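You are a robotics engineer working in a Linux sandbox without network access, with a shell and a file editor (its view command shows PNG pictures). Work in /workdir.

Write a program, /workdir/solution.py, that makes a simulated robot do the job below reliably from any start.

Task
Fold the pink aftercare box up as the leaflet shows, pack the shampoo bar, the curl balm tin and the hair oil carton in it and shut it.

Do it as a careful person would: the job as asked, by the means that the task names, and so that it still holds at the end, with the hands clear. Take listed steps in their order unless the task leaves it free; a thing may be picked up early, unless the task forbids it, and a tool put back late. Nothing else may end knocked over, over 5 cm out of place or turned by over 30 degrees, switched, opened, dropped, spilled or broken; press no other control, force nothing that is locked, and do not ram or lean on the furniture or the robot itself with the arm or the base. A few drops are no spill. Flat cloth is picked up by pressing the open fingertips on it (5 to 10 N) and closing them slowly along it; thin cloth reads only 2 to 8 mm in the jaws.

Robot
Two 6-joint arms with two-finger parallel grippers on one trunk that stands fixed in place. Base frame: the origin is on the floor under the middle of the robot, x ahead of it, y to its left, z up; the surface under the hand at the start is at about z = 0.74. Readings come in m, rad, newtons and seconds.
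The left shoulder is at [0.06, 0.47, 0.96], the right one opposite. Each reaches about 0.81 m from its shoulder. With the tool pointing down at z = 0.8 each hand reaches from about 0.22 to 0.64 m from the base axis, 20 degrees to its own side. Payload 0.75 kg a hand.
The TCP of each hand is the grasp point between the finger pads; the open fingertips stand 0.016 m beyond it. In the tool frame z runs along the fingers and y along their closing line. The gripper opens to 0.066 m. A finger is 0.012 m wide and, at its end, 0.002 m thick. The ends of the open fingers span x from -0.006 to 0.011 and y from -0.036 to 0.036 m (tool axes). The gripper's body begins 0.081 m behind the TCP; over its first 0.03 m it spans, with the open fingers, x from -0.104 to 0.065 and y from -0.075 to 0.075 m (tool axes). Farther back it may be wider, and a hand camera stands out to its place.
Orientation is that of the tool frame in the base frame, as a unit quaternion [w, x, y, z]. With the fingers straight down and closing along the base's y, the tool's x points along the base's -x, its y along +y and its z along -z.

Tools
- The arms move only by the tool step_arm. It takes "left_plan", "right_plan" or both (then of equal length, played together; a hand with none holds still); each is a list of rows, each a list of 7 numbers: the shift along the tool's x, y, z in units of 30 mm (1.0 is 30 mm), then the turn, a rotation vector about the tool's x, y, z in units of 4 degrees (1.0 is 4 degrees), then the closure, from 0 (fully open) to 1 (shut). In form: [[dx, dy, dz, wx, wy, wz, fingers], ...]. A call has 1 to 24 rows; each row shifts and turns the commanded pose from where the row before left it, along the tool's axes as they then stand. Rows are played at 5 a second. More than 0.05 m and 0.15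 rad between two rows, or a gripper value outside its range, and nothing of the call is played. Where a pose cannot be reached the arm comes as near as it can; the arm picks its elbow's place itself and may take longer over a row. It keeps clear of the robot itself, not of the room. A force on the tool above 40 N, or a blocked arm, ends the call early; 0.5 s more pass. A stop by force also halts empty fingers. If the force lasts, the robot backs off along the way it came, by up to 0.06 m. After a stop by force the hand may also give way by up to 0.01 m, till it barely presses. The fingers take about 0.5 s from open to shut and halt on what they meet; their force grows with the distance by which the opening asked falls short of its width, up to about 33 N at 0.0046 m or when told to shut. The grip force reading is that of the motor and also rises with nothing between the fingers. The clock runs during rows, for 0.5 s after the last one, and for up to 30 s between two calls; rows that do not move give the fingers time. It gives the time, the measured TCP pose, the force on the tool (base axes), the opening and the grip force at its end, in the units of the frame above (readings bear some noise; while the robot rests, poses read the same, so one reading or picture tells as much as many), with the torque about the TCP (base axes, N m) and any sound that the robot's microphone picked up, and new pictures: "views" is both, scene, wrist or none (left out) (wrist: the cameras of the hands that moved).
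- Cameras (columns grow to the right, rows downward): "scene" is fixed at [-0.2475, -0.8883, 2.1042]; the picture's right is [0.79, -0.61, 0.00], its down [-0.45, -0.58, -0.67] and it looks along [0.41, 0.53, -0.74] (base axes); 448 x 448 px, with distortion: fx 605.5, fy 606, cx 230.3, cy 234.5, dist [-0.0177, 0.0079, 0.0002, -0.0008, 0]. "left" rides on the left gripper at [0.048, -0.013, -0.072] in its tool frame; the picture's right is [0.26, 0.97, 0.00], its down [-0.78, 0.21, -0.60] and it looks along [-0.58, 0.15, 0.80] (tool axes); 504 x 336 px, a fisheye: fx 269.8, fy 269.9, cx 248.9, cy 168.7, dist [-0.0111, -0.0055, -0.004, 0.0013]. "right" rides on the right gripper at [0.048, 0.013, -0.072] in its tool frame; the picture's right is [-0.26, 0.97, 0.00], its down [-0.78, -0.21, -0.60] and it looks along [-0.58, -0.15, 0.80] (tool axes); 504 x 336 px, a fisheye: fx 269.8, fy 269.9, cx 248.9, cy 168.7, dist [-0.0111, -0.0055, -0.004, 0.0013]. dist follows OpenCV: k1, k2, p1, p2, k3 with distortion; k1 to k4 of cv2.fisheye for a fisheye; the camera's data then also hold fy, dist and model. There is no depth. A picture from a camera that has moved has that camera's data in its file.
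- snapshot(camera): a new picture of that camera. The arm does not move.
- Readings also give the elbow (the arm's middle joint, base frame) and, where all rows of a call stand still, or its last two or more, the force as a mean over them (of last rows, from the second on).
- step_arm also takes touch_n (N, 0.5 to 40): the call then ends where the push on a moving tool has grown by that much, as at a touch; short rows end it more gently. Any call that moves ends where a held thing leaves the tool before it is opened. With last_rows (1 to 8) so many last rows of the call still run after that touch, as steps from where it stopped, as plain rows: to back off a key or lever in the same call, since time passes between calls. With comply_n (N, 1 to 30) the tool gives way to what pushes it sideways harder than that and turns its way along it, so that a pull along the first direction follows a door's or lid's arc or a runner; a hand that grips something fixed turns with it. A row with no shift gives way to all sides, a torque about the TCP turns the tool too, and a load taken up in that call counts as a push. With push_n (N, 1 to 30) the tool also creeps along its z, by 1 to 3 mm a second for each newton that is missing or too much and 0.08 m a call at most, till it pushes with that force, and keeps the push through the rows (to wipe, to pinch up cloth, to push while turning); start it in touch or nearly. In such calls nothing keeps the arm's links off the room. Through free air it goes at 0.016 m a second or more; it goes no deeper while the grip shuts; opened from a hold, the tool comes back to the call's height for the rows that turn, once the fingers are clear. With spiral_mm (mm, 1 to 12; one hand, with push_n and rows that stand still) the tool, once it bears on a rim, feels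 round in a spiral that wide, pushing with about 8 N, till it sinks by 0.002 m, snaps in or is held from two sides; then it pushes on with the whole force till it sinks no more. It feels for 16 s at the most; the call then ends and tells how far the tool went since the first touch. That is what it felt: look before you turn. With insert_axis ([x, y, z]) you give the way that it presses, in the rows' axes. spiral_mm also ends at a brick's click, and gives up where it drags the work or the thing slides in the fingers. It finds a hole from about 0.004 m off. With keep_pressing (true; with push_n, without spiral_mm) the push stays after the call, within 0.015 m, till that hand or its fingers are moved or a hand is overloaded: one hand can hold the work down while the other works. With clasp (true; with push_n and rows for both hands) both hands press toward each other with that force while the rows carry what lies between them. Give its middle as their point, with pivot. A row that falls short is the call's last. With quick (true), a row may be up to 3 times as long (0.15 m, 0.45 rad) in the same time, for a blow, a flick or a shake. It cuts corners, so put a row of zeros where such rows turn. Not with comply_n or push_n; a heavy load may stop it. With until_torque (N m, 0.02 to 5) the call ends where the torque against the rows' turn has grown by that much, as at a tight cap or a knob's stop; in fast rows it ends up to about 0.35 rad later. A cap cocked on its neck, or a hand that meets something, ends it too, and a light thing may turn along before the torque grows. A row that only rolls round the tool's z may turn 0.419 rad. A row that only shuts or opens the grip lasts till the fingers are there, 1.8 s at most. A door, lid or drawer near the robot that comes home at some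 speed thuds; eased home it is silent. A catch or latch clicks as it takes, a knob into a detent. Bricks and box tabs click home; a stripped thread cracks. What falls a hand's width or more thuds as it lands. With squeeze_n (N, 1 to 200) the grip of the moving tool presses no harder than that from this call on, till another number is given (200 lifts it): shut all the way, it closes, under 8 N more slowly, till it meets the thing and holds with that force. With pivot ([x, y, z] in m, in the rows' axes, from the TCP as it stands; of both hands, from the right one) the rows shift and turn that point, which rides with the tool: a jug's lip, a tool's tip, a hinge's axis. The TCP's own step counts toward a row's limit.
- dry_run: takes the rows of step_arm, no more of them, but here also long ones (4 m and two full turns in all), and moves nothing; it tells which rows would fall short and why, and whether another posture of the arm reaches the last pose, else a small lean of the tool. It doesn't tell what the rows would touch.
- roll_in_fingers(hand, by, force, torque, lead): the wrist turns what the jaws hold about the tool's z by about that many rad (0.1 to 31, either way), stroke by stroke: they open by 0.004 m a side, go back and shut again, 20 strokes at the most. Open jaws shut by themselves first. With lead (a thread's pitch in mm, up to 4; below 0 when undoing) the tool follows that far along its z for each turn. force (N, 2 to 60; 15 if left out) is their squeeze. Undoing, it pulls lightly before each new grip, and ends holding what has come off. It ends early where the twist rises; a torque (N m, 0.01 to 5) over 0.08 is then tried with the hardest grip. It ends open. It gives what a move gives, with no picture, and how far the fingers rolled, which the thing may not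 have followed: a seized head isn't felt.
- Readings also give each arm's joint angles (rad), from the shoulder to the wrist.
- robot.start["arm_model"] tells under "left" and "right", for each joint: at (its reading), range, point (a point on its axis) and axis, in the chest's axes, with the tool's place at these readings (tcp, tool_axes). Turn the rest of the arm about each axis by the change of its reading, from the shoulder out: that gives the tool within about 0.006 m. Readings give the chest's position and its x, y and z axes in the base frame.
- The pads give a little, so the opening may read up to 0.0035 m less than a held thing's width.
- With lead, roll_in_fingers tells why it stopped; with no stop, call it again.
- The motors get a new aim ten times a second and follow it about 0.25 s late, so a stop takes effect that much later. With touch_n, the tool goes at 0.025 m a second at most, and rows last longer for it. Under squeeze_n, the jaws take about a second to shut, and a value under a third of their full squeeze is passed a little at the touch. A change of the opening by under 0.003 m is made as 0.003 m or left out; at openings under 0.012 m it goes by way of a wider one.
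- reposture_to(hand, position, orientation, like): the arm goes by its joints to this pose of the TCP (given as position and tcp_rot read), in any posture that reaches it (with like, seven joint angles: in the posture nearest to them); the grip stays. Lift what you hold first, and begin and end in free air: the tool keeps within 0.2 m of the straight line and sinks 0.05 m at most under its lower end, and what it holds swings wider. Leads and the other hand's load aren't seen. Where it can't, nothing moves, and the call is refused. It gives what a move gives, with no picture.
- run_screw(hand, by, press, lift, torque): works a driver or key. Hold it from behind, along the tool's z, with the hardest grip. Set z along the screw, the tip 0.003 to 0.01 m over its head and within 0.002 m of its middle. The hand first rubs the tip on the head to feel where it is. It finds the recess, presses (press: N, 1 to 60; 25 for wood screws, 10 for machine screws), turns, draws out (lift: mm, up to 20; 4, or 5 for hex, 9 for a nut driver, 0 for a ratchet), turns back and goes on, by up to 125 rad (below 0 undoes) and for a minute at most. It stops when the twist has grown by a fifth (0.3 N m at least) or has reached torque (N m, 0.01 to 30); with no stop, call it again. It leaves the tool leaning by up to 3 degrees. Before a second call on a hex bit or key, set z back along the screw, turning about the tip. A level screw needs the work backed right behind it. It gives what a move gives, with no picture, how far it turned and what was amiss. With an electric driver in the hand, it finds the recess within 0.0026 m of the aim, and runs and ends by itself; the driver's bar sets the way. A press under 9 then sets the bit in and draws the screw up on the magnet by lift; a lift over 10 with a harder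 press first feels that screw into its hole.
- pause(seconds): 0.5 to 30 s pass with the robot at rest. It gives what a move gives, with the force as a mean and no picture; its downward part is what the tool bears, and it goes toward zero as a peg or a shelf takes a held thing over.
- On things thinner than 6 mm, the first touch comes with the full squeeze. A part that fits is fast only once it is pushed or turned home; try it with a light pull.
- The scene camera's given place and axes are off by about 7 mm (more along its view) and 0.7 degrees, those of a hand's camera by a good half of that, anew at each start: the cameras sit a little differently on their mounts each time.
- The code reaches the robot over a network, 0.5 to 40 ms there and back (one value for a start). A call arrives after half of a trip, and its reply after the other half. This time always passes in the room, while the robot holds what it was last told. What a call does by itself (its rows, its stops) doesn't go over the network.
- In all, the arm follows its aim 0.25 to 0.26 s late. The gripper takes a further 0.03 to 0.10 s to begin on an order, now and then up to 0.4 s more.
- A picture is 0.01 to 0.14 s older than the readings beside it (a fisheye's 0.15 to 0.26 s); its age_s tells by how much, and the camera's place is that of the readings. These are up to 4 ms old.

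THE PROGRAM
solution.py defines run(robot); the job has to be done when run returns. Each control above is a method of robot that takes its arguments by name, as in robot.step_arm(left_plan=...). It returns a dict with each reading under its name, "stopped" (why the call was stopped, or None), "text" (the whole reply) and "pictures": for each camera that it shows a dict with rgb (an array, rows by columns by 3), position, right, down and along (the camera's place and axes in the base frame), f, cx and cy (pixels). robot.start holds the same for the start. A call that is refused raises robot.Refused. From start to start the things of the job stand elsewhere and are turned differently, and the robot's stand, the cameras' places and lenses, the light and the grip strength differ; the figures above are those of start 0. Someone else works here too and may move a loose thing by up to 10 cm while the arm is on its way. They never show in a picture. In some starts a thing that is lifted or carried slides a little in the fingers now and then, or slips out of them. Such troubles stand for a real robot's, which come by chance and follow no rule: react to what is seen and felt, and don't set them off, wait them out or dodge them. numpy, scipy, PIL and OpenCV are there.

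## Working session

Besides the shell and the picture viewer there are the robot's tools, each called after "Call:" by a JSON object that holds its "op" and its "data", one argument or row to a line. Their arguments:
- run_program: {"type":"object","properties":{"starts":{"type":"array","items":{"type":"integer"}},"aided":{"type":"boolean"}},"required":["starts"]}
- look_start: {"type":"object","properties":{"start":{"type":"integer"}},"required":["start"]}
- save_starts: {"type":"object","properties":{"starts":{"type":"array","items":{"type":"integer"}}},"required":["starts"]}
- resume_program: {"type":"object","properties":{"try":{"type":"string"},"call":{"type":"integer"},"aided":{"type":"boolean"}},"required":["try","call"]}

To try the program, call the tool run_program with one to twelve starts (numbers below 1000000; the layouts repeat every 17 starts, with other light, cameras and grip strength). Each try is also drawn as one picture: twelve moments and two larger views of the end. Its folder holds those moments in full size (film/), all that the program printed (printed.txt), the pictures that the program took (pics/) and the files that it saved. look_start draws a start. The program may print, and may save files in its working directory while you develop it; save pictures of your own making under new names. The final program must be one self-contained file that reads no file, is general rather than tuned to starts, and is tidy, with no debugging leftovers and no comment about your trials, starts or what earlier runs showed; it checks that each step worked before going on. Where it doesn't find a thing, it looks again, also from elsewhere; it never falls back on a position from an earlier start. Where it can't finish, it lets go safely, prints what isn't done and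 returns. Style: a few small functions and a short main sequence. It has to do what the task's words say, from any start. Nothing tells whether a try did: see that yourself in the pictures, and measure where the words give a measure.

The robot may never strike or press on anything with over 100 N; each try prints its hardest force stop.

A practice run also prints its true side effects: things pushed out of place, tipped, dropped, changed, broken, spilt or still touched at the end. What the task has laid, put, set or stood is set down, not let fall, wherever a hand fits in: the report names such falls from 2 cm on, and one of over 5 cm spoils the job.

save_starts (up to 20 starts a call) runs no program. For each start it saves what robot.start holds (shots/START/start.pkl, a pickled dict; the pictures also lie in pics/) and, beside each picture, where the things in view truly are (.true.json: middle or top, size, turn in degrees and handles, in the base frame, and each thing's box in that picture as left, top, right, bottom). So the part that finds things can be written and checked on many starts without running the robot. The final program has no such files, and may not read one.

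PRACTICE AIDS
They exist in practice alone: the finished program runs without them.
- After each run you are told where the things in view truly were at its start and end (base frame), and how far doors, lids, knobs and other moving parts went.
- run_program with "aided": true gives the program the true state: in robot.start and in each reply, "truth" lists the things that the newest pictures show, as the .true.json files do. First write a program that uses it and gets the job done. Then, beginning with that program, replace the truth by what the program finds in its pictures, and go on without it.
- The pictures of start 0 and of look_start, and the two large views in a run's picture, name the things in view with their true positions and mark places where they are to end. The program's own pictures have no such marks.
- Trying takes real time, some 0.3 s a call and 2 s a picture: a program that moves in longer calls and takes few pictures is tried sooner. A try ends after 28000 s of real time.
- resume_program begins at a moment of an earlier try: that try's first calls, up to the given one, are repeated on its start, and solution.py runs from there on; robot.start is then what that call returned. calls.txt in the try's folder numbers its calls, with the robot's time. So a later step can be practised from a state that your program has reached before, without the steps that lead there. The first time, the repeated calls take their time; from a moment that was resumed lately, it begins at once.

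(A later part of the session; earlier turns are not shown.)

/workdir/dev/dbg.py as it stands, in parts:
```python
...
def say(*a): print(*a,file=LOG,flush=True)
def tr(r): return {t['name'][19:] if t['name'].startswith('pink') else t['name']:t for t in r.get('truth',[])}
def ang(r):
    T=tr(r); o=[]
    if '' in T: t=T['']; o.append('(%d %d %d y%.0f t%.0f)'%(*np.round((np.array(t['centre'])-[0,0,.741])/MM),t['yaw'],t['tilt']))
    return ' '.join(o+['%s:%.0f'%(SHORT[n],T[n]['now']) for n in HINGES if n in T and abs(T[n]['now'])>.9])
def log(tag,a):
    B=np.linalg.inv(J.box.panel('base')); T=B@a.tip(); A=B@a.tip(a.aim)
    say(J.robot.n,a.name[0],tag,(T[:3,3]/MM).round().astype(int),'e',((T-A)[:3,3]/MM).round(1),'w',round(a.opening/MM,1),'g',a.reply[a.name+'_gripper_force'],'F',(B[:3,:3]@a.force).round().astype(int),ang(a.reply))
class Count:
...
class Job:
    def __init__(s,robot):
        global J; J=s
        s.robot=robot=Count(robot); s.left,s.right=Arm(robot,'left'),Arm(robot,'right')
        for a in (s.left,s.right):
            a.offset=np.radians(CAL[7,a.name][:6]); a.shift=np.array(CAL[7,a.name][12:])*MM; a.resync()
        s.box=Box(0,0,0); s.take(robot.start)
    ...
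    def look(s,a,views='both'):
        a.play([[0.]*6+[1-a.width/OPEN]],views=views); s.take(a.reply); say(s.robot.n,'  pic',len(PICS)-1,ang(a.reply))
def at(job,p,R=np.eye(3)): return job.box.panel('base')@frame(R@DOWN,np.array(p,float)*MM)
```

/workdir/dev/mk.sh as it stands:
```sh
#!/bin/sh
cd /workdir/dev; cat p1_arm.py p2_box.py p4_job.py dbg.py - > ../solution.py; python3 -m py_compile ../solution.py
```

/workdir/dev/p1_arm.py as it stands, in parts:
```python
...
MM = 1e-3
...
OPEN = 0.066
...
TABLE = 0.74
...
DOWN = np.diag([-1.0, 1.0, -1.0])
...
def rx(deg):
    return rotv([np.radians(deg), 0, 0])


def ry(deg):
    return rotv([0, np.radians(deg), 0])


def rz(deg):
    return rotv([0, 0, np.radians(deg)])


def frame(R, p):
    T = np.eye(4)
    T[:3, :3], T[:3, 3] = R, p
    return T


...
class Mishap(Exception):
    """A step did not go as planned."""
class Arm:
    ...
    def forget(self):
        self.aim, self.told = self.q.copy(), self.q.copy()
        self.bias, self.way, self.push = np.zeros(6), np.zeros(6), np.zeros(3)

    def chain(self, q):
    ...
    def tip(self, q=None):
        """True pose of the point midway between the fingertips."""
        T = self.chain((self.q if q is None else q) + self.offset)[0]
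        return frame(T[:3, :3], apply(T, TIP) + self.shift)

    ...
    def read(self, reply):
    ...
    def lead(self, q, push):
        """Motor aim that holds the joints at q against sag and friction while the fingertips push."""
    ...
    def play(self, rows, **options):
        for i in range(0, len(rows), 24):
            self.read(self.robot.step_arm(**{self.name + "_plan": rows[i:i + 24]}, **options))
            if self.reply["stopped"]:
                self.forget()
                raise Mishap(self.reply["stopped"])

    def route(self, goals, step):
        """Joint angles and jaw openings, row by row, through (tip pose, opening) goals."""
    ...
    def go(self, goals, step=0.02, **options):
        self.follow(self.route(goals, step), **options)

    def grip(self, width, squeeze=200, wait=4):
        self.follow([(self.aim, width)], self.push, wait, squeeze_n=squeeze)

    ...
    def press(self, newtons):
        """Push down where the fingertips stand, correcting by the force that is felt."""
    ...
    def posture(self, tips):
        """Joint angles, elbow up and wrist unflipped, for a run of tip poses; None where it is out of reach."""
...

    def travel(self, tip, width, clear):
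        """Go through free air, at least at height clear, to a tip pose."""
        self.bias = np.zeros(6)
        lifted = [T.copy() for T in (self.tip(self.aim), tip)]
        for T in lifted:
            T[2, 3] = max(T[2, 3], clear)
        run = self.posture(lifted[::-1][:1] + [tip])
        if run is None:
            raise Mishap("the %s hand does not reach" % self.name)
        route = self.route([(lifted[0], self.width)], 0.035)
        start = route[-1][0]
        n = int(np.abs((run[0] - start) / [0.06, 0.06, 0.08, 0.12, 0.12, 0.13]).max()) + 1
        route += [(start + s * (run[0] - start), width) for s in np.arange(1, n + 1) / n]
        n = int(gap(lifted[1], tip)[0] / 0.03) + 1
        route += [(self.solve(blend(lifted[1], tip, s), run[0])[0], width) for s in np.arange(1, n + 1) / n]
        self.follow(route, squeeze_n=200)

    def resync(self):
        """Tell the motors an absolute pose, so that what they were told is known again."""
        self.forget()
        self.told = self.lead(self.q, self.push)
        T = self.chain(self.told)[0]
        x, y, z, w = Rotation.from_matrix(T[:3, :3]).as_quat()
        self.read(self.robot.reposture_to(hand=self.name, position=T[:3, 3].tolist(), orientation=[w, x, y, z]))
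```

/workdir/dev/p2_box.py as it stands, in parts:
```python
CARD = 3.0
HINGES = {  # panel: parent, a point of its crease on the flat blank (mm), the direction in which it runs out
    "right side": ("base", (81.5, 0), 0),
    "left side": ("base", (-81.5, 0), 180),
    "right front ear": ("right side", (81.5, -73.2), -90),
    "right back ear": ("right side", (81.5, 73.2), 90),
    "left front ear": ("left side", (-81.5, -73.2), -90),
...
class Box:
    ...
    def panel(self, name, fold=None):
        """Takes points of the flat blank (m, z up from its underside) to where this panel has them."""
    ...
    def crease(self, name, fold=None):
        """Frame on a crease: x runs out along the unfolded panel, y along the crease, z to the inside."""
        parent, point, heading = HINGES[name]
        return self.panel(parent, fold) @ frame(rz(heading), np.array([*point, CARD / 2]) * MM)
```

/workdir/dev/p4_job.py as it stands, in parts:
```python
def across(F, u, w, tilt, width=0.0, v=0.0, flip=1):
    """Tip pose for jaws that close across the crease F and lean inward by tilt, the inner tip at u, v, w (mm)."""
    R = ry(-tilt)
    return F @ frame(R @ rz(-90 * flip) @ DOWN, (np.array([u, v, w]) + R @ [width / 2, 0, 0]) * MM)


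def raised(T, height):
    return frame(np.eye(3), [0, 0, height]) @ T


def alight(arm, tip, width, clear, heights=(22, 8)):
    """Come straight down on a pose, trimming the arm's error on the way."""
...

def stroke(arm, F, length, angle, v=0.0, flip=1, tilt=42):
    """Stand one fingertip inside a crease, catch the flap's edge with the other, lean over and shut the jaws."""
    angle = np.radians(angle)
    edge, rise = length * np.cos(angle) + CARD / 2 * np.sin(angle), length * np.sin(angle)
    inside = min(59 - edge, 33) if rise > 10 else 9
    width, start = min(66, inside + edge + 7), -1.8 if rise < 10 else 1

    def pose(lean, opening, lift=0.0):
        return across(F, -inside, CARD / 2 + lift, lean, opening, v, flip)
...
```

Call:
{"op": "run_program", "data": {
  "starts": [7],
  "aided": true
}}

```text
start 7: the program ran to its end; ended at 370 s after 256 calls; force stops 0; side effects: none; picture: runs/020_start7/film.png
truly, at the start (base frame, m): pink aftercare box middle [0.379, 0.065, 0.741], turned 5.0 degrees; shampoo bar middle [0.49, -0.268, 0.754], turned 107.0 degrees; pink aftercare box inside top [0.379, 0.067, 0.743], turned 5.0 degrees; curl balm tin middle [0.414, -0.286, 0.754], turned 95.0 degrees; hair oil carton middle [0.343, -0.302, 0.754], turned 100.0 degrees; pink aftercare box left side middle [0.273, 0.056, 0.741], turned to -0.0 degrees (shut 90.0, open 0.0); pink aftercare box back wall middle [0.37, 0.166, 0.741], turned to -0.0 degrees (shut 90.0, open 0.0); pink aftercare box left back ear middle [0.265, 0.156, 0.741], turned to 0.0 degrees (shut 90.0, open 0.0); pink aftercare box front wall middle [0.388, -0.036, 0.741], turned to -0.0 degrees (shut 90.0, open 0.0); pink aftercare box right side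 middle [0.485, 0.075, 0.741], turned to -0.0 degrees (shut 90.0, open 0.0); pink aftercare box left front ear middle [0.283, -0.046, 0.741], turned to -0.0 degrees (shut 90.0, open 0.0); pink aftercare box wall top middle [0.391, -0.064, 0.741], turned to -0.0 degrees (shut 90.0, open 0.0); pink aftercare box right back ear middle [0.476, 0.175, 0.741], turned to 0.0 degrees (shut 90.0, open 0.0); goods tray middle [0.417, -0.285, 0.745], turned 103.0 degrees; pink aftercare box inner wall middle [0.393, -0.091, 0.741], turned to 0.0 degrees (shut 90.0, open 0.0); pink aftercare box right front ear middle [0.494, -0.028, 0.741], turned to -0.0 degrees (shut 90.0, open 0.0)
truly, at the end (base frame, m): pink aftercare box middle [0.361, 0.084, 0.742], turned 5.0 degrees; shampoo bar middle [0.49, -0.268, 0.754], turned 107.0 degrees; pink aftercare box inside top [0.361, 0.085, 0.743], turned 5.0 degrees; curl balm tin middle [0.414, -0.286, 0.754], turned 95.0 degrees; hair oil carton middle [0.343, -0.302, 0.754], turned 100.0 degrees; pink aftercare box right side middle [0.467, 0.093, 0.742], turned to 1.1 degrees (shut 90.0, open 0.0); pink aftercare box right back ear middle [0.458, 0.193, 0.742], turned to 0.2 degrees (shut 90.0, open 0.0); pink aftercare box right front ear middle [0.476, -0.009, 0.742], turned to 0.1 degrees (shut 90.0, open 0.0); pink aftercare box back wall middle [0.352, 0.185, 0.742], turned to 0.0 degrees (shut 90.0, open 0.0); pink aftercare box front wall middle [0.37, -0.017, 0.742], turned to 0.0 degrees (shut 90.0, open 0.0); pink aftercare box wall top middle [0.372, -0.045, 0.742], turned to -0.0 degrees (shut 90.0, open 0.0); pink aftercare box right lid wing middle [0.439, 0.292, 0.742], turned to 0.0 degrees (shut 90.0, open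 0.0); pink aftercare box inner wall middle [0.375, -0.072, 0.742], turned to -0.0 degrees (shut 90.0, open 0.0); pink aftercare box left side middle [0.255, 0.074, 0.742], turned to 0.0 degrees (shut 90.0, open 0.0); pink aftercare box lid middle [0.344, 0.28, 0.742], turned to -0.0 degrees (shut 90.0, open 0.0); goods tray middle [0.417, -0.285, 0.745], turned 103.0 degrees
truly, parts that move: pink aftercare box left side turns from 90 (shut) to 0 (open) degrees: -0 at the start, -0 to -0 on the way, 0 at the end; pink aftercare box back wall turns from 90 (shut) to 0 (open) degrees: -0 at the start, -0 to -0 on the way, 0 at the end; pink aftercare box left back ear turns from 90 (shut) to 0 (open) degrees: 0 at the start, 0 to 0 on the way, 0 at the end; pink aftercare box front wall turns from 90 (shut) to 0 (open) degrees: -0 at the start, -0 to 0.1 on the way, 0 at the end; pink aftercare box right side turns from 90 (shut) to 0 (open) degrees: -0 at the start, -0 to 8.7 on the way, 1.1 at the end; pink aftercare box left front ear turns from 90 (shut) to 0 (open) degrees: -0 at the start, -0 to -0 on the way, -0 at the end; pink aftercare box wall top turns from 90 (shut) to 0 (open) degrees: -0 at the start, -0 to -0 on the way, -0 at the end; pink aftercare box right back ear turns from 90 (shut) to 0 (open) degrees: 0 at the start, 0 to 0.2 on the way, 0.2 at the end
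```

```bash
cd /workdir/dev; ./lg
```

```text
5   pic 0 (379 65 0 y5 t0)
var -1.8 a0 0.0 | t-2.2 z2.1 u48.9 w57.5 g7 F25 A-0.0 | t4.3 z2.3 u48.5 w57.3 g7 F26 A7.8 
const -1.8 a0 0.0 | t-2.3 z2.3 u50.6 w58.4 g8 F21 A0.3 | t4.1 z2.4 u50.0 w58.1 g6 F20 A8.1 
zero -1.8 a0 0.0 | t-2.3 z2.1 u49.5 w58.9 g8 F20 A0.0 | t3.9 z2.4 u49.3 w58.7 g7 F20 A7.7 
zero -2.5 a0 -0.0 | t-2.8 z2.1 u52.2 w58.7 g9 F20 A0.0 | t3.8 z2.7 u51.5 w58.2 g8 F18 A8.2 
zero -1.0 a0 0.0 | t-1.6 z2.3 u49.8 w58.7 g7 F22 A0.1 | t4.1 z2.6 u49.2 w58.2 g6 F22 A7.1 
two -2.3 a0 0.0 | t-2.8 z1.9 u50.9 w58.1 g9 F24 A0.0 | t-0.9 z2.3 u50.6 w58.0 g8 F23 A2.3 | t4.0 z2.5 u50.3 w57.8 g8 F23 A8.1 
var -1.8 a0 0.0 | t-2.4 z2.1 u49.8 w59.1 g8 F22 A0.3 | t4.1 z2.6 u49.5 w58.8 g7 F21 A8.3 
const -1.8 a0 0.0 | t-2.2 z2.5 u50.5 w59.6 g9 F21 A0.3 | t3.9 z2.7 u50.1 w59.4 g8 F21 A7.9 
zero -1.8 a0 0.0 | t-2.4 z2.2 u50.5 w60.3 g9 F21 A0.1 | t3.8 z2.4 u50.0 w60.1 g8 F21 A7.9 
zero -2.5 a0 -0.0 | t-3.0 z2.3 u52.6 w56.1 g8 F18 A-0.0 | t4.1 z2.6 u52.0 w55.9 g7 F17 A8.1 
zero -1.0 a0 0.0 | t-1.5 z2.4 u50.0 w59.4 g9 F20 A0.0 | t3.9 z2.4 u42.0 w49.8 g2 F23 A0.8 
two -2.3 a0 0.0 | t-2.8 z2.2 u49.7 w57.4 g7 F20 A0.1 | t-1.1 z2.3 u49.6 w57.3 g8 F17 A2.0 | t4.3 z2.4 u49.3 w57.1 g7 F17 A8.4 
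var -1.8 a0 0.0 | t-2.1 z2.2 u49.0 w57.5 g7 F22 A0.1 | t4.1 z2.5 u48.8 w57.3 g6 F22 A7.5 
const -1.8 a0 0.0 | t-2.5 z2.3 u49.0 w59.4 g9 F22 A0.1 | t3.7 z2.3 u48.8 w59.2 g8 F24 A7.6 
zero -1.8 a0 0.1 | t-2.2 z2.2 u48.6 w57.3 g7 F19 A0.1 | t4.3 z2.5 u47.9 w56.8 g6 F18 A7.9 
zero -2.5 a0 0.0 | t-2.8 z2.1 u51.8 w56.8 g6 F20 A0.2 | t4.5 z2.5 u51.0 w56.6 g6 F18 A8.7 
zero -1.0 a0 0.0 | t-1.7 z2.4 u49.9 w60.3 g9 F20 A0.4 | t3.9 z2.9 u49.9 w60.1 g7 F19 A7.4 
two -2.3 a0 -0.0 | t-2.6 z2.3 u51.8 w59.2 g6 F21 A0.1 | t-1.5 z2.2 u51.5 w59.1 g5 F20 A1.6 | t3.8 z2.5 u51.4 w58.8 g9 F19 A8.1 
```

```bash
cd /workdir/dev
python3 - <<'E'
s=open('p1_arm.py').read()
s=s.replace('''            if self.reply["stopped"]:
                self.forget()
                raise Mishap(self.reply["stopped"])
''','''            if self.reply["stopped"]:
                self.forget()
                self.width = min(self.opening, OPEN)
                raise Mishap(self.reply["stopped"])
''')
open('p1_arm.py','w').write(s)
s=open('p4_job.py').read()
s=s[:s.index('def stroke')]+'''def stroke(arm, F, length, angle, v=0.0, flip=1):
    """Stand one fingertip inside a crease, catch the flap's edge with the other, lean over and shut the jaws."""
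    angle = np.radians(angle)
    edge, rise = length * np.cos(angle) + CARD / 2 * np.sin(angle), length * np.sin(angle)
    inside = min(59 - edge, 33)
    start, tilt = (-1.8, 46) if rise < 10 else (1, 42)

    def pose(lean, opening, lift=0.0):
        return across(F, -inside, CARD / 2 + lift, lean, opening, v, flip)

    def span(lean):
        t = np.radians(lean)
        return np.sqrt(max(length ** 2 - (rise + inside * np.sin(t)) ** 2, 0)) + inside * np.cos(t)

    alight(arm, pose(start, 66), OPEN, TABLE + 0.09)
    lean = start
    try:
        arm.press(24)
        if rise < 0.75 * length:
            arm.grip((span(0) - 7) * MM, 16 if rise < 3 else 10, wait=6)
            log("caught", arm)
            for end, squeeze in ((8, 16), (16, 16), (31, 11), (tilt, 10)):
                slack = arm.opening / MM - span(lean)
                goals = [(pose(a, span(a) + slack), (span(a) + slack - 5) * MM) for a in np.linspace(lean, end, 5)[1:]]
                lean = end
                arm.go(goals, 0.024, push=arm.push, squeeze_n=squeeze if rise < 3 else 10)
                log("leaned %.1f" % (span(end) + slack), arm)
                if rise < 10 and arm.reply[arm.name + "_gripper_force"] < 2:
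                    break
        else:
            for lean, opening in ((20, 54), (tilt, 34)):
                arm.go([(pose(lean, opening), opening * MM)], 0.012, push=arm.push, squeeze_n=12)
                log("leaned", arm)
        while rise > 0.42 * length and arm.opening > 8 * MM:
            opening = max(arm.opening / MM - 10, 4)
            arm.go([(pose(tilt, opening), (opening - 2) * MM)], 0.002, push=arm.push, squeeze_n=12)
            log("shut", arm)
            if arm.opening / MM > opening + 5:
                break
    except Mishap as e:
        say("MISHAP", e)
    opening = arm.opening / MM
    arm.go([(pose(lean, opening, 1), arm.opening + 3 * MM)], push=(0, 0, -8), squeeze_n=200)
    arm.go([(pose(0.6 * lean, max(opening, 50)), max(opening + 3, 50) * MM), (pose(2, 66), OPEN)], 0.012, push=arm.push)
    arm.go([(pose(2, 66, 6), OPEN), (pose(2, 66, 60), OPEN)], 0.015)
    log("off", arm)
'''
open('p4_job.py','w').write(s)
E
./mk.sh <<'E'
N0=0
def run(robot):
    job=Job(robot); a=job.left
    job.right.travel(frame(rz(60)@DOWN,[.33,-.28,.92]),OPEN,.9)
    for name,L,v,flip in (('right side',49.3,10,1),('left side',49.3,0,-1),('right lid wing',41.4,14,1)):
        for i in range(5):
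            before=job.box.fold[name]
            try: stroke(a,job.box.crease(name),L,before,v,flip)
            except Mishap as e: say('MISHAP',e)
            job.look(a,'scene')
            if before>55: break
E
sed -i 's/^def log(tag,a):/def log(tag,a,full=False):/' dbg.py
```

```text
(no output)
```

Call:
{"op": "run_program", "data": {
  "starts": [7],
  "aided": true
}}

```text
start 7: the program ran to its end; ended at 283 s after 207 calls; force stops 0; side effects: none; picture: runs/021_start7/film.png
truly, at the start (base frame, m): pink aftercare box middle [0.379, 0.065, 0.741], turned 5.0 degrees; shampoo bar middle [0.49, -0.268, 0.754], turned 107.0 degrees; pink aftercare box inside top [0.379, 0.067, 0.743], turned 5.0 degrees; curl balm tin middle [0.414, -0.286, 0.754], turned 95.0 degrees; hair oil carton middle [0.343, -0.302, 0.754], turned 100.0 degrees; pink aftercare box left side middle [0.273, 0.056, 0.741], turned to -0.0 degrees (shut 90.0, open 0.0); pink aftercare box back wall middle [0.37, 0.166, 0.741], turned to -0.0 degrees (shut 90.0, open 0.0); pink aftercare box left back ear middle [0.265, 0.156, 0.741], turned to 0.0 degrees (shut 90.0, open 0.0); pink aftercare box front wall middle [0.388, -0.036, 0.741], turned to -0.0 degrees (shut 90.0, open 0.0); pink aftercare box right side middle [0.485, 0.075, 0.741], turned to -0.0 degrees (shut 90.0, open 0.0); pink aftercare box left front ear middle [0.283, -0.046, 0.741], turned to -0.0 degrees (shut 90.0, open 0.0); pink aftercare box wall top middle [0.391, -0.064, 0.741], turned to -0.0 degrees (shut 90.0, open 0.0); pink aftercare box right back ear middle [0.476, 0.175, 0.741], turned to 0.0 degrees (shut 90.0, open 0.0); goods tray middle [0.417, -0.285, 0.745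], turned 103.0 degrees; pink aftercare box inner wall middle [0.393, -0.091, 0.741], turned to 0.0 degrees (shut 90.0, open 0.0); pink aftercare box right front ear middle [0.494, -0.028, 0.741], turned to -0.0 degrees (shut 90.0, open 0.0)
truly, at the end (base frame, m): pink aftercare box middle [0.348, 0.069, 0.742], turned 17.0 degrees; shampoo bar middle [0.49, -0.268, 0.754], turned 107.0 degrees; pink aftercare box inside top [0.348, 0.07, 0.743], turned 17.0 degrees; curl balm tin middle [0.414, -0.286, 0.754], turned 95.0 degrees; hair oil carton middle [0.343, -0.302, 0.754], turned 100.0 degrees; pink aftercare box right lid wing middle [0.382, 0.288, 0.742], turned to 0.9 degrees (shut 90.0, open 0.0); pink aftercare box right back ear middle [0.404, 0.191, 0.765], turned to -3.2 degrees (shut 90.0, open 0.0); pink aftercare box lid middle [0.292, 0.258, 0.741], turned to 0.0 degrees (shut 90.0, open 0.0); pink aftercare box back wall middle [0.319, 0.166, 0.742], turned to -0.0 degrees (shut 90.0, open 0.0); pink aftercare box lid flap middle [0.265, 0.345, 0.742], turned to 0.1 degrees (shut 90.0, open 0.0); pink aftercare box right side middle [0.432, 0.094, 0.766], turned to 77.7 degrees (shut 90.0, open 0.0); goods tray middle [0.417, -0.285, 0.745], turned 103.0 degrees; pink aftercare box left lid wing middle [0.199, 0.233, 0.742], turned to 0.0 degrees (shut 90.0, open 0.0); pink aftercare box left back ear middle [0.218, 0.135, 0.742], turned to 0.0 degrees (shut 90.0, open 0.0); pink aftercare box inner wall middle [0.394, -0.081, 0.742], turned to 0.0 degrees (shut 90.0, open 0.0); pink aftercare box right front ear middle [0.463, -0.004, 0.765], turned to -3.2 degrees (shut 90.0, open 0.0)
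truly, parts that move: pink aftercare box left side turns from 90 (shut) to 0 (open) degrees: -0 at the start, -0 to 1.7 on the way, 1.1 at the end; pink aftercare box back wall turns from 90 (shut) to 0 (open) degrees: -0 at the start, -0.1 to -0 on the way, -0 at the end; pink aftercare box left back ear turns from 90 (shut) to 0 (open) degrees: 0 at the start, 0 to 0 on the way, 0 at the end; pink aftercare box front wall turns from 90 (shut) to 0 (open) degrees: -0 at the start, -0 to 0.1 on the way, 0 at the end; pink aftercare box right side turns from 90 (shut) to 0 (open) degrees: -0 at the start, -0 to 142.4 on the way, 77.7 at the end; pink aftercare box left front ear turns from 90 (shut) to 0 (open) degrees: -0 at the start, -0 to -0 on the way, -0 at the end; pink aftercare box wall top turns from 90 (shut) to 0 (open) degrees: -0 at the start, -0 to -0 on the way, -0 at the end; pink aftercare box right back ear turns from 90 (shut) to 0 (open) degrees: 0 at the start, -16.1 to 0 on the way, -3.2 at the end
```

```bash
cd /workdir/dev; ./lg | grep -v pic | sed 's/ e \[[^]]*\]//; s/  */ /g'
```

```text
9 l caught [103 9 1] w 55.9 g 13.0 F [ 2 -4 28] (379 65 0 y5 t0)
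10 l leaned 55.8 [102 9 6] w 55.3 g 11.0 F [ 7 -8 26] (379 65 0 y5 t0) rsi:12
11 l leaned 55.0 [101 8 10] w 54.7 g 14.6 F [ 5 -6 26] (379 65 0 y5 t0) rsi:21
12 l leaned 53.5 [94 8 15] w 46.5 g 0.0 F [ 3 -5 26] (379 65 0 y5 t0) rsi:5
15 l off [107 8 64] w 65.7 g 0.0 F [ 0 -1 -3] (377 66 1 y5 t0) rsi:5
23 l caught [100 11 1] w 59.1 g 9.0 F [-2 2 25] (377 66 0 y5 t0) rsi:5
24 l leaned 58.9 [100 11 6] w 58.5 g 9.6 F [ 3 -2 24] (377 66 0 y5 t0) rsi:17
25 l leaned 58.1 [98 11 11] w 57.5 g 8.8 F [ 2 -2 25] (377 66 0 y5 t0) rsi:27
26 l leaned 56.1 [95 11 17] w 54.2 g 4.8 F [ 1 -3 20] (377 66 0 y5 t0) rsi:45
27 l leaned 52.2 [94 10 21] w 47.3 g 5.0 F [ 6 -7 17] (377 66 0 y5 t0) rsi:55
30 l off [108 12 61] w 64.3 g 0.0 F [ 0 0 -3] (371 68 1 y5 t0) rsi:23
38 l caught [98 10 2] w 55.9 g 8.9 F [ 0 0 26] (372 68 0 y4 t0) rsi:24
39 l leaned 55.0 [97 10 6] w 54.7 g 9.4 F [ 3 -4 24] (372 68 0 y4 t0) rsi:34
40 l leaned 53.4 [95 9 10] w 53.1 g 9.1 F [ 2 -4 24] (372 68 0 y5 t0) rsi:44
41 l leaned 49.9 [92 9 16] w 48.4 g 5.6 F [ 2 -4 22] (372 68 0 y5 t0) rsi:62
42 l leaned 45.5 [91 9 18] w 42.6 g 6.1 F [ 7 -6 17] (368 68 0 y5 t0) rsi:68
45 l off [104 10 64] w 65.9 g 0.2 F [ 3 -3 -3] (363 70 1 y5 t0) rsi:32
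52 l caught [93 9 2] w 53.1 g 7.7 F [-3 2 29] (363 70 0 y4 t0) rsi:37
53 l leaned 51.6 [90 9 5] w 47.9 g 0.8 F [ 3 -4 26] (363 70 0 y4 t0) rsi:52
54 l leaned 45.8 [86 9 8] w 41.2 g 0.0 F [ 4 -7 24] (363 70 0 y4 t0) rsi:70
55 l leaned 36.1 [79 8 11] w 31.5 g 0.1 F [-1 -2 28] (363 70 0 y4 t0) rsi:95
56 l leaned 27.0 [73 8 10] w 20.6 g 0.1 F [ 1 -3 24] (363 70 0 y4 t0) rsi:117
57 l shut [72 10 7] w 7.7 g 3.1 F [ 4 -7 19] (363 70 0 y5 t0) rsi:134
60 l off [100 11 66] w 65.7 g 0.1 F [ 1 -1 -3] (358 71 1 y4 t0) rsi:69
67 l leaned [72 10 12] w 53.1 g 0.2 F [ 0 -2 34] (358 71 0 y4 t0) rsi:81
68 l leaned [59 10 14] w 31.5 g 0.0 F [-3 3 30] (358 71 0 y4 t0) rsi:121
69 l shut [60 11 10] w 18.9 g 0.3 F [ 0 -3 28] (358 71 0 y4 t0) rsi:136 rfe:-2 rbe:-2
70 l shut [59 11 9] w 14.8 g 9.2 F [ 3 -3 27] (358 71 0 y4 t0) rsi:142 rfe:-16 rbe:-16
73 l off [86 14 59] w 65.9 g 0.0 F [ 0 -1 -3] (354 74 1 y4 t0) rsi:78 rfe:-3 rbe:-3
82 l caught [-105 -2 6] w 52.4 g 0.0 F [1 1 7] (354 74 1 y4 t0) rsi:78 rfe:-3
83 l leaned 52.3 [-102 -1 7] w 47.0 g 0.1 F [-3 5 4] (357 75 0 y5 t0) rsi:78 rfe:-3
86 l off [-100 -18 93] w 65.9 g 0.0 F [ 0 0 -3] (358 74 1 y5 t0) rsi:78 rfe:-3 rbe:-3
95 l caught [-105 0 3] w 53.3 g 5.0 F [ 0 -2 7] (357 74 0 y5 t0) rsi:78 rfe:-3
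96 l leaned 53.2 [-102 1 7] w 48.2 g 0.0 F [-4 5 4] (361 75 0 y5 t0) rsi:78 lsi:1 rfe:-3
99 l off [-101 -18 92] w 65.9 g 0.1 F [ 0 0 -4] (362 75 1 y5 t0) rsi:78 lsi:1 rfe:-3 rbe:-3
108 l caught [-104 0 3] w 52.4 g 1.4 F [-1 -1 4] (362 75 0 y5 t0) rsi:78 lsi:2 rfe:-3
109 l leaned 52.3 [-97 1 7] w 47.0 g 0.0 F [-4 5 5] (370 76 0 y5 t0) rsi:78 lsi:1 rfe:-3
112 l off [-97 -15 92] w 65.9 g 0.1 F [-1 0 -2] (371 76 1 y5 t0) rsi:78 lsi:1 rfe:-3 rbe:-3
121 l caught [-104 1 3] w 52.6 g 1.7 F [ 0 -1 4] (371 76 0 y5 t0) rsi:78 lsi:1 rfe:-3
122 l leaned 52.5 [-100 2 7] w 47.5 g 0.0 F [-3 5 4] (376 77 0 y5 t0) rsi:78 lsi:1 rfe:-3
125 l off [-97 -16 94] w 65.9 g 0.0 F [ 1 -1 -3] (377 77 1 y5 t0) rsi:78 lsi:1 rfe:-3 rbe:-3
134 l caught [-104 0 3] w 52.6 g 4.1 F [-2 2 6] (377 77 0 y5 t0) rsi:78 lsi:2 rfe:-3
135 l leaned 52.5 [-100 -1 6] w 47.3 g 0.1 F [-4 6 6] (383 76 0 y5 t0) rsi:78 lsi:1 rfe:-3
138 l off [-96 -17 92] w 65.9 g 0.0 F [ 1 0 -4] (385 76 1 y5 t0) rsi:78 lsi:1 rfe:-3 rbe:-3
147 l caught [ 89 197 1] w 55.9 g 13.5 F [ 2 0 13] (385 76 1 y5 t0) rsi:78 lsi:1 rbe:-3
148 l leaned 55.7 [ 83 198 6] w 54.5 g 8.5 F [ 9 -3 12] (383 76 1 y6 t0) rsi:78 lsi:1 rbe:-3 rlw:12
149 l leaned 53.8 [ 80 199 9] w 48.3 g 0.1 F [ 7 -3 13] (382 76 1 y6 t0) rsi:78 lsi:1 rbe:-3
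152 l off [ 98 194 79] w 65.9 g 0.1 F [-1 0 -4] (381 75 1 y6 t0) rsi:78 rbe:-3
161 l caught [ 86 196 1] w 54.6 g 7.4 F [ 4 -1 12] (380 75 1 y6 t0) rsi:78 lsi:1 rbe:-3
162 l leaned 54.4 [ 79 198 5] w 51.2 g 4.9 F [ 8 -2 14] (375 75 1 y7 t0) rsi:78 lsi:1 rbe:-3 rlw:12
163 l leaned 50.5 [ 75 199 9] w 45.1 g 0.0 F [ 7 -4 11] (373 75 1 y8 t0) rsi:78 lsi:1 rbe:-3
166 l off [ 97 194 79] w 65.9 g 0.0 F [ 1 -1 -4] (372 75 1 y8 t0) rsi:78 rbe:-3
175 l caught [ 85 199 1] w 51.7 g 2.4 F [ 4 -1 9] (370 74 1 y9 t0) rsi:78 lsi:1 rbe:-3
176 l leaned 51.5 [ 76 201 5] w 47.3 g 2.2 F [ 8 -3 10] (365 73 1 y11 t0) rsi:78 lsi:1 rbe:-3 rlw:9
177 l leaned 46.6 [ 72 201 8] w 41.4 g 0.1 F [ 6 -3 11] (363 73 1 y11 t0) rsi:78 lsi:1 rbe:-3
180 l off [ 93 194 82] w 65.7 g 0.1 F [ 0 -1 -3] (362 72 1 y11 t0) rsi:78 rfe:-3 rbe:-3
189 l caught [ 83 200 2] w 52.2 g 1.5 F [1 0 7] (360 71 1 y13 t0) rsi:78 lsi:1 rbe:-3
190 l leaned 52.0 [ 77 203 5] w 46.5 g 0.0 F [ 6 -3 8] (356 71 1 y14 t0) rsi:78 lsi:1 rbe:-3
193 l off [ 94 196 80] w 65.5 g 0.1 F [ 1 0 -4] (355 71 1 y14 t0) rsi:78 rfe:-3 rbe:-3
202 l caught [ 84 198 2] w 52.8 g 1.2 F [ 3 -1 9] (353 70 1 y15 t0) rsi:78 lsi:1 rbe:-3
203 l leaned 52.6 [ 77 200 5] w 47.2 g 0.0 F [ 7 -4 7] (350 69 1 y17 t0) rsi:78 lsi:1 rbe:-3
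206 l off [ 95 194 80] w 65.9 g 0.0 F [ 1 0 -3] (348 69 1 y17 t0) rsi:78 rfe:-3 rbe:-3
```

```bash
cd /workdir/dev
python3 - <<'E'
s=open('p1_arm.py').read()
s=s[:s.index('    def travel')]+'''    def travel(self, tip, width, clear):
        """Go through free air, at least at height clear, to a tip pose."""
        lifted = [T.copy() for T in (self.tip(self.aim), tip)]
        for T in lifted:
            T[2, 3] = max(T[2, 3], clear)
        run = self.posture([lifted[1], tip])
        if run is None:
            raise Mishap("the %s hand does not reach" % self.name)
        if self.tip()[2, 3] < clear - 0.01:
            self.go([(lifted[0], self.width)], 0.035)
        self.swing(run[0])
        self.go([(tip, width)], 0.03, squeeze_n=200)

    def swing(self, q):
        """Go by the joints to a posture; the motors' aim is then known anew."""
        self.forget()
        self.told = self.lead(q, self.push)
        T = self.chain(self.told)[0]
        x, y, z, w = Rotation.from_matrix(T[:3, :3]).as_quat()
        self.read(self.robot.reposture_to(hand=self.name, position=T[:3, 3].tolist(), orientation=[w, x, y, z],
                                          like=np.insert(self.told, 2, 0).tolist()))
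'''
open('p1_arm.py','w').write(s)
s=open('dbg.py').read().replace('a.resync()','a.swing(a.q)')
s=s.replace("(T[:3,3]/MM).round().astype(int),'e',((T-A)[:3,3]/MM).round(1),","'%d,%d,%d'%tuple((T[:3,3]/MM).round()),'e%.0f,%.0f,%.0f'%tuple((T-A)[:3,3]/MM),").replace("'F',(B[:3,:3]@a.force).round().astype(int),ang(a.reply))","'F%.0f,%.0f,%.0f'%tuple(B[:3,:3]@a.force),ang(a.reply))")
s=s.replace("def ang(r):\n    T=tr(r); o=[]","LAST={}\ndef ang(r,every=False):\n    T=tr(r); o=[]")
s=s.replace("""for n in HINGES if n in T and abs(T[n]['now'])>.9])""","""for n in HINGES if n in T and (abs(T[n]['now']-LAST.get(n,0))>.9 and not LAST.update({n:T[n]['now']}) or every and abs(T[n]['now'])>.9)])""")
s=s.replace("len(PICS)-1,ang(a.reply))","len(PICS)-1,ang(a.reply,True))")
open('dbg.py','w').write(s)
s=open('p4_job.py').read()
s=s[:s.index('def stroke')]+'''class Lever:
    """One fingertip stands inside a crease and holds the blank while the other works the flap."""

    def __init__(self, arm, F, length, angle, v, flip):
        self.arm, self.F, self.length, self.v, self.flip = arm, F, length, v, flip
        self.rise = length * np.sin(np.radians(angle))
        self.inside = min(59 - length * np.cos(np.radians(angle)) - CARD / 2 * self.rise / length, 33)
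        self.lean = -1.8 if angle < 12 else 1

    def pose(self, lean, opening, lift=0.0):
        return across(self.F, -self.inside, CARD / 2 + lift, lean, opening, self.v, self.flip)

    def span(self, lean):
        """Jaw opening at which the flap's edge stays where the outer finger caught it."""
        t = np.radians(lean)
        return np.sqrt(max(self.length ** 2 - (self.rise + self.inside * np.sin(t)) ** 2, 0)) + self.inside * np.cos(t)

    def catch(self, squeeze):
        self.arm.grip((self.span(0) - 7) * MM, squeeze, wait=6)
        log("caught", self.arm)

    def rock(self, lean, **options):
        slack = self.arm.opening / MM - self.span(self.lean)
        leans = np.linspace(self.lean, lean, 2 + int(abs(lean - self.lean) / 3.5))[1:]
        goals = [(self.pose(a, self.span(a) + slack), (self.span(a) + slack - 5) * MM) for a in leans]
        self.lean = lean
        self.arm.go(goals, 0.024, push=self.arm.push, **options)
        log("rock %d %.1f" % (lean, self.span(lean) + slack), self.arm)

    def jaws(self, lean, opening, step=0.012, **options):
        self.lean = lean
        self.arm.go([(self.pose(lean, opening), opening * MM)], step, **{"push": self.arm.push, **options})
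        log("jaws %d %d" % (lean, opening), self.arm)

    def fold(self):
        if self.rise < 2:
            self.catch(15)
            self.rock(14)
            self.rock(2)
            self.jaws(-1.5, min(66, self.arm.opening / MM + 6), 0.003, squeeze_n=200)
        if self.rise < 0.4 * self.length:
            self.catch(10)
            for lean in (16, 32, 46, 22 - self.rise / 2):
                self.rock(lean)
            return
        if self.rise < 0.75 * self.length:
            self.catch(10)
            for lean in (16, 30, 42):
                self.rock(lean)
        else:
            self.jaws(20, 54, squeeze_n=12)
            self.jaws(42, 34)
        while self.arm.opening > 9 * MM:
            opening = max(self.arm.opening / MM - 11, 3)
            self.jaws(42, opening, 0.002, squeeze_n=12)
            if self.arm.opening / MM > opening + 5:
                break

    def run(self):
        arm = self.arm
        alight(arm, self.pose(self.lean, 66), OPEN, TABLE + 0.09)
        try:
            arm.press(24)
            self.fold()
        except Mishap as e:
            say("MISHAP", e)
        self.jaws(self.lean, min(66, arm.opening / MM + 4), push=(0, 0, -10), squeeze_n=200)
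        arm.go([(self.pose(0.6 * self.lean, 58), 58 * MM), (self.pose(2, 66), OPEN)], 0.01, push=arm.push)
        arm.go([(self.pose(2, 66, 6), OPEN), (self.pose(2, 66, 60), OPEN)], 0.015)
        log("off", arm)


def drag(job, x, y, yaw):
    """Press both fingertips on the base and slide the blank to a place."""
    arm, R = job.left, rz(-90) @ DOWN
    spot = frame(R, np.array([0, 20, CARD]) * MM)
    alight(arm, job.box.panel("base") @ spot, 0.05, TABLE + 0.09, heights=(10,))
    arm.press(10)
    end = frame(rz(yaw), [x, y, TABLE]) @ spot
    arm.go([(end, 0.05)], 0.012, push=arm.push)
    log("dragged", arm)
    arm.go([(raised(arm.tip(), 0.005), 0.05), (raised(end, 0.07), OPEN)], 0.02)


def pinch_ear(job, name):
    arm = job.left
    side = HINGES[name][0]
    up = 1 if (side == "right side") == ("back" in name) else -1

    def pose(angle, height, flip, lean=86):
        F = job.box.crease(name, {side: lean})
        R = ry(-angle) @ rx(90 * up) @ rz(90 - 90 * flip) @ DOWN
        return F @ frame(R, ry(-angle) @ [42 * MM, -up * height * MM, 0])

    angles = np.linspace(0, 162, 10)
    runs = {flip: arm.posture([pose(a, 30, flip) for a in angles]) for flip in (1, -1)}
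    flip = min((f for f in runs if runs[f] is not None), key=lambda f: np.abs(runs[f][:, 5]).max())
    say("ear pose", pose(0, 30, flip)[:3])
    alight(arm, pose(0, 30, flip), 40 * MM, TABLE + 0.09, heights=(30,))
    arm.grip(0, 15, wait=6)
    log("pinched", arm)
    for k in (3, 6, 9):
        arm.go([(pose(a, 30, flip), 0) for a in angles[k - 2:k + 1]], 0.024)
        log("turned", arm)
    arm.go([(pose(angles[-2], 30, flip), 0), (pose(angles[-3], 30, flip), 0), (pose(110, 30, flip), 0)], 0.024)
    arm.go([(pose(100, 30, flip), 0.03), (pose(100, 70, flip), 0.03)], 0.01, squeeze_n=200)
    job.look(arm)
'''
open('p4_job.py','w').write(s)
E
./mk.sh <<'E'
N0=0
def flap(job,name,L,v,flip,goal):
    for i in range(5):
        before=job.box.fold[name]
        if before>goal: break
        Lever(job.left,job.box.crease(name),L,before,v,flip).run()
        job.look(job.left,'both')
        if before>55: break
def run(robot):
    job=Job(robot); a=job.left
    job.right.travel(frame(rz(60)@DOWN,[.33,-.28,.92]),OPEN,.9)
    drag(job,.385,.11,5); job.look(a,'scene')
    flap(job,'right side',49.3,0,1,76)
    drag(job,.39,.11,5); job.look(a,'scene')
    flap(job,'left side',49.3,0,-1,76)
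    say('SIDES DONE',job.robot.n)
    flap(job,'right lid wing',41.4,14,1,99)
    pinch_ear(job,'right back ear')
E
cat fake.py | head -40
```

```text
# kinematic stand-in for the robot: checks that a program runs and stays in reach
import sys,pickle,os,json,numpy as np,runpy
os.makedirs('/tmp/fake',exist_ok=True); os.chdir('/tmp/fake')
G=runpy.run_path('/workdir/solution.py')
def make(seed,G=G):
    st=pickle.load(open(f'/workdir/shots/{seed}/start.pkl','rb'))
    class R:
        class Refused(Exception): pass
        start=st
    return R
if __name__=='__main__':
    from types import SimpleNamespace as NS
    a=G['Arm'](make(7),'left'); B=G['Box'](.385,.07,0); B.fold['right side']=B.fold['left side']=85
    print(a.posture([G['across'](B.crease('right side'),-8,1.5,t,55) for t in (0,25,50)]).round(2))
    print(a.posture([G['across'](B.crease('left side'),-8,1.5,t,55,0,-1) for t in (0,25,50)]).round(2))
    rx,ry,rz,DOWN=[G[k] for k in('rx','ry','rz','DOWN')]
    for name in ('right front ear','left front ear','right back ear','left back ear'):
        side=G['HINGES'][name][0]; up = 1 if (side == "right side") == ("back" in name) else -1
        F=B.crease(name); print(name,(F[:3,:3]@rx(90*up)@DOWN).round(1).tolist(), (F[:3,:3]@[0,-up,0]).round(1))
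```

Call:
{"op": "run_program", "data": {
  "starts": [7],
  "aided": true
}}

```text
start 7: the program crashed; ended at 219 s after 146 calls; force stops 2, the hardest at 40 N; side effects: care left side is still touched; picture: runs/022_start7/film.png
truly, at the start (base frame, m): pink aftercare box middle [0.379, 0.065, 0.741], turned 5.0 degrees; shampoo bar middle [0.49, -0.268, 0.754], turned 107.0 degrees; pink aftercare box inside top [0.379, 0.067, 0.743], turned 5.0 degrees; curl balm tin middle [0.414, -0.286, 0.754], turned 95.0 degrees; hair oil carton middle [0.343, -0.302, 0.754], turned 100.0 degrees; pink aftercare box left side middle [0.273, 0.056, 0.741], turned to -0.0 degrees (shut 90.0, open 0.0); pink aftercare box back wall middle [0.37, 0.166, 0.741], turned to -0.0 degrees (shut 90.0, open 0.0); pink aftercare box left back ear middle [0.265, 0.156, 0.741], turned to 0.0 degrees (shut 90.0, open 0.0); pink aftercare box front wall middle [0.388, -0.036, 0.741], turned to -0.0 degrees (shut 90.0, open 0.0); pink aftercare box right side middle [0.485, 0.075, 0.741], turned to -0.0 degrees (shut 90.0, open 0.0); pink aftercare box left front ear middle [0.283, -0.046, 0.741], turned to -0.0 degrees (shut 90.0, open 0.0); pink aftercare box wall top middle [0.391, -0.064, 0.741], turned to -0.0 degrees (shut 90.0, open 0.0); pink aftercare box right back ear middle [0.476, 0.175, 0.741], turned to 0.0 degrees (shut 90.0, open 0.0); goods tray middle [0.417, -0.285, 0.745], turned 103.0 degrees; pink aftercare box inner wall middle [0.393, -0.091, 0.741], turned to 0.0 degrees (shut 90.0, open 0.0); pink aftercare box right front ear middle [0.494, -0.028, 0.741], turned to -0.0 degrees (shut 90.0, open 0.0)
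truly, at the end (base frame, m): pink aftercare box middle [0.398, 0.1, 0.741], turned 7.0 degrees; shampoo bar middle [0.49, -0.268, 0.754], turned 107.0 degrees; pink aftercare box inside top [0.398, 0.102, 0.743], turned 7.0 degrees; curl balm tin middle [0.414, -0.286, 0.754], turned 95.0 degrees; hair oil carton middle [0.343, -0.302, 0.754], turned 100.0 degrees; pink aftercare box left side middle [0.331, 0.092, 0.762], turned to 124.3 degrees (shut 90.0, open 0.0); pink aftercare box left front ear middle [0.343, -0.01, 0.762], turned to -1.3 degrees (shut 90.0, open 0.0); pink aftercare box left back ear middle [0.318, 0.192, 0.762], turned to -1.3 degrees (shut 90.0, open 0.0); pink aftercare box front wall middle [0.411, 0.0, 0.742], turned to 0.0 degrees (shut 90.0, open 0.0); pink aftercare box back wall middle [0.386, 0.201, 0.742], turned to 0.0 degrees (shut 90.0, open 0.0); pink aftercare box wall top middle [0.414, -0.028, 0.742], turned to -0.0 degrees (shut 90.0, open 0.0); pink aftercare box right side middle [0.485, 0.111, 0.765], turned to 76.1 degrees (shut 90.0, open 0.0); pink aftercare box inner wall middle [0.417, -0.055, 0.742], turned to -0.0 degrees (shut 90.0, open 0.0); pink aftercare box right front ear middle [0.498, 0.01, 0.765], turned to -1.2 degrees (shut 90.0, open 0.0); pink aftercare box right back ear middle [0.473, 0.211, 0.765], turned to -1.3 degrees (shut 90.0, open 0.0); pink aftercare box left lid wing middle [0.278, 0.287, 0.742], turned to 0.0 degrees (shut 90.0, open 0.0)
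truly, parts that move: pink aftercare box left side turns from 90 (shut) to 0 (open) degrees: -0 at the start, -0 to 135.4 on the way, 124.3 at the end; pink aftercare box back wall turns from 90 (shut) to 0 (open) degrees: -0 at the start, -0 to 0.1 on the way, 0 at the end; pink aftercare box left back ear turns from 90 (shut) to 0 (open) degrees: 0 at the start, -2.1 to 0.1 on the way, -1.3 at the end; pink aftercare box front wall turns from 90 (shut) to 0 (open) degrees: -0 at the start, -0 to 0.1 on the way, 0 at the end; pink aftercare box right side turns from 90 (shut) to 0 (open) degrees: -0 at the start, -0 to 140.6 on the way, 76.1 at the end; pink aftercare box left front ear turns from 90 (shut) to 0 (open) degrees: -0 at the start, -2.1 to -0 on the way, -1.3 at the end; pink aftercare box wall top turns from 90 (shut) to 0 (open) degrees: -0 at the start, -0 to -0 on the way, -0 at the end; pink aftercare box right back ear turns from 90 (shut) to 0 (open) degrees: 0 at the start, -10.9 to 0 on the way, -1.3 at the end
Traceback (most recent call last):
  File "solution.py", line 461, in run
    flap(job,'left side',49.3,0,-1,76)
    ~~~~^^^^^^^^^^^^^^^^^^^^^^^^^^^^^^
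  File "solution.py", line 452, in flap
    Lever(job.left,job.box.crease(name),L,before,v,flip).run()
    ~~~~~~~~~~~~~~~~~~~~~~~~~~~~~~~~~~~~~~~~~~~~~~~~~~~~~~~~^^
  File "solution.py", line 363, in run
    self.jaws(self.lean, min(66, arm.opening / MM + 4), push=(0, 0, -10), squeeze_n=200)
    ~~~~~~~~~^^^^^^^^^^^^^^^^^^^^^^^^^^^^^^^^^^^^^^^^^^^^^^^^^^^^^^^^^^^^^^^^^^^^^^^^^^^
  File "solution.py", line 328, in jaws
    self.arm.go([(self.pose(lean, opening), opening * MM)], step, **{"push": self.arm.push, **options})
    ~~~~~~~~~~~^^^^^^^^^^^^^^^^^^^^^^^^^^^^^^^^^^^^^^^^^^^^^^^^^^^^^^^^^^^^^^^^^^^^^^^^^^^^^^^^^^^^^^^^
  File "solution.py", line 181, in go
    self.follow(self.route(goals, step), **options)
    ~~~~~~~~~~~^^^^^^^^^^^^^^^^^^^^^^^^^^^^^^^^^^^^
  File "solution.py", line 178, in follow
    self.play(rows + [[0.0] * 6 + rows[-1][6:]] * wait, **options)
    ~~~~~~~~~^^^^^^^^^^^^^^^^^^^^^^^^^^^^^^^^^^^^^^^^^^^^^^^^^^^^^
  File "solution.py", line 156, in play
    raise Mishap(self.reply["stopped"])
<run_path>.Mishap: stopped in row 1 (left hand): the force on the tool passed its limit at 40 N (the readings are from after the stop); the commanded pose is now the measured one
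```

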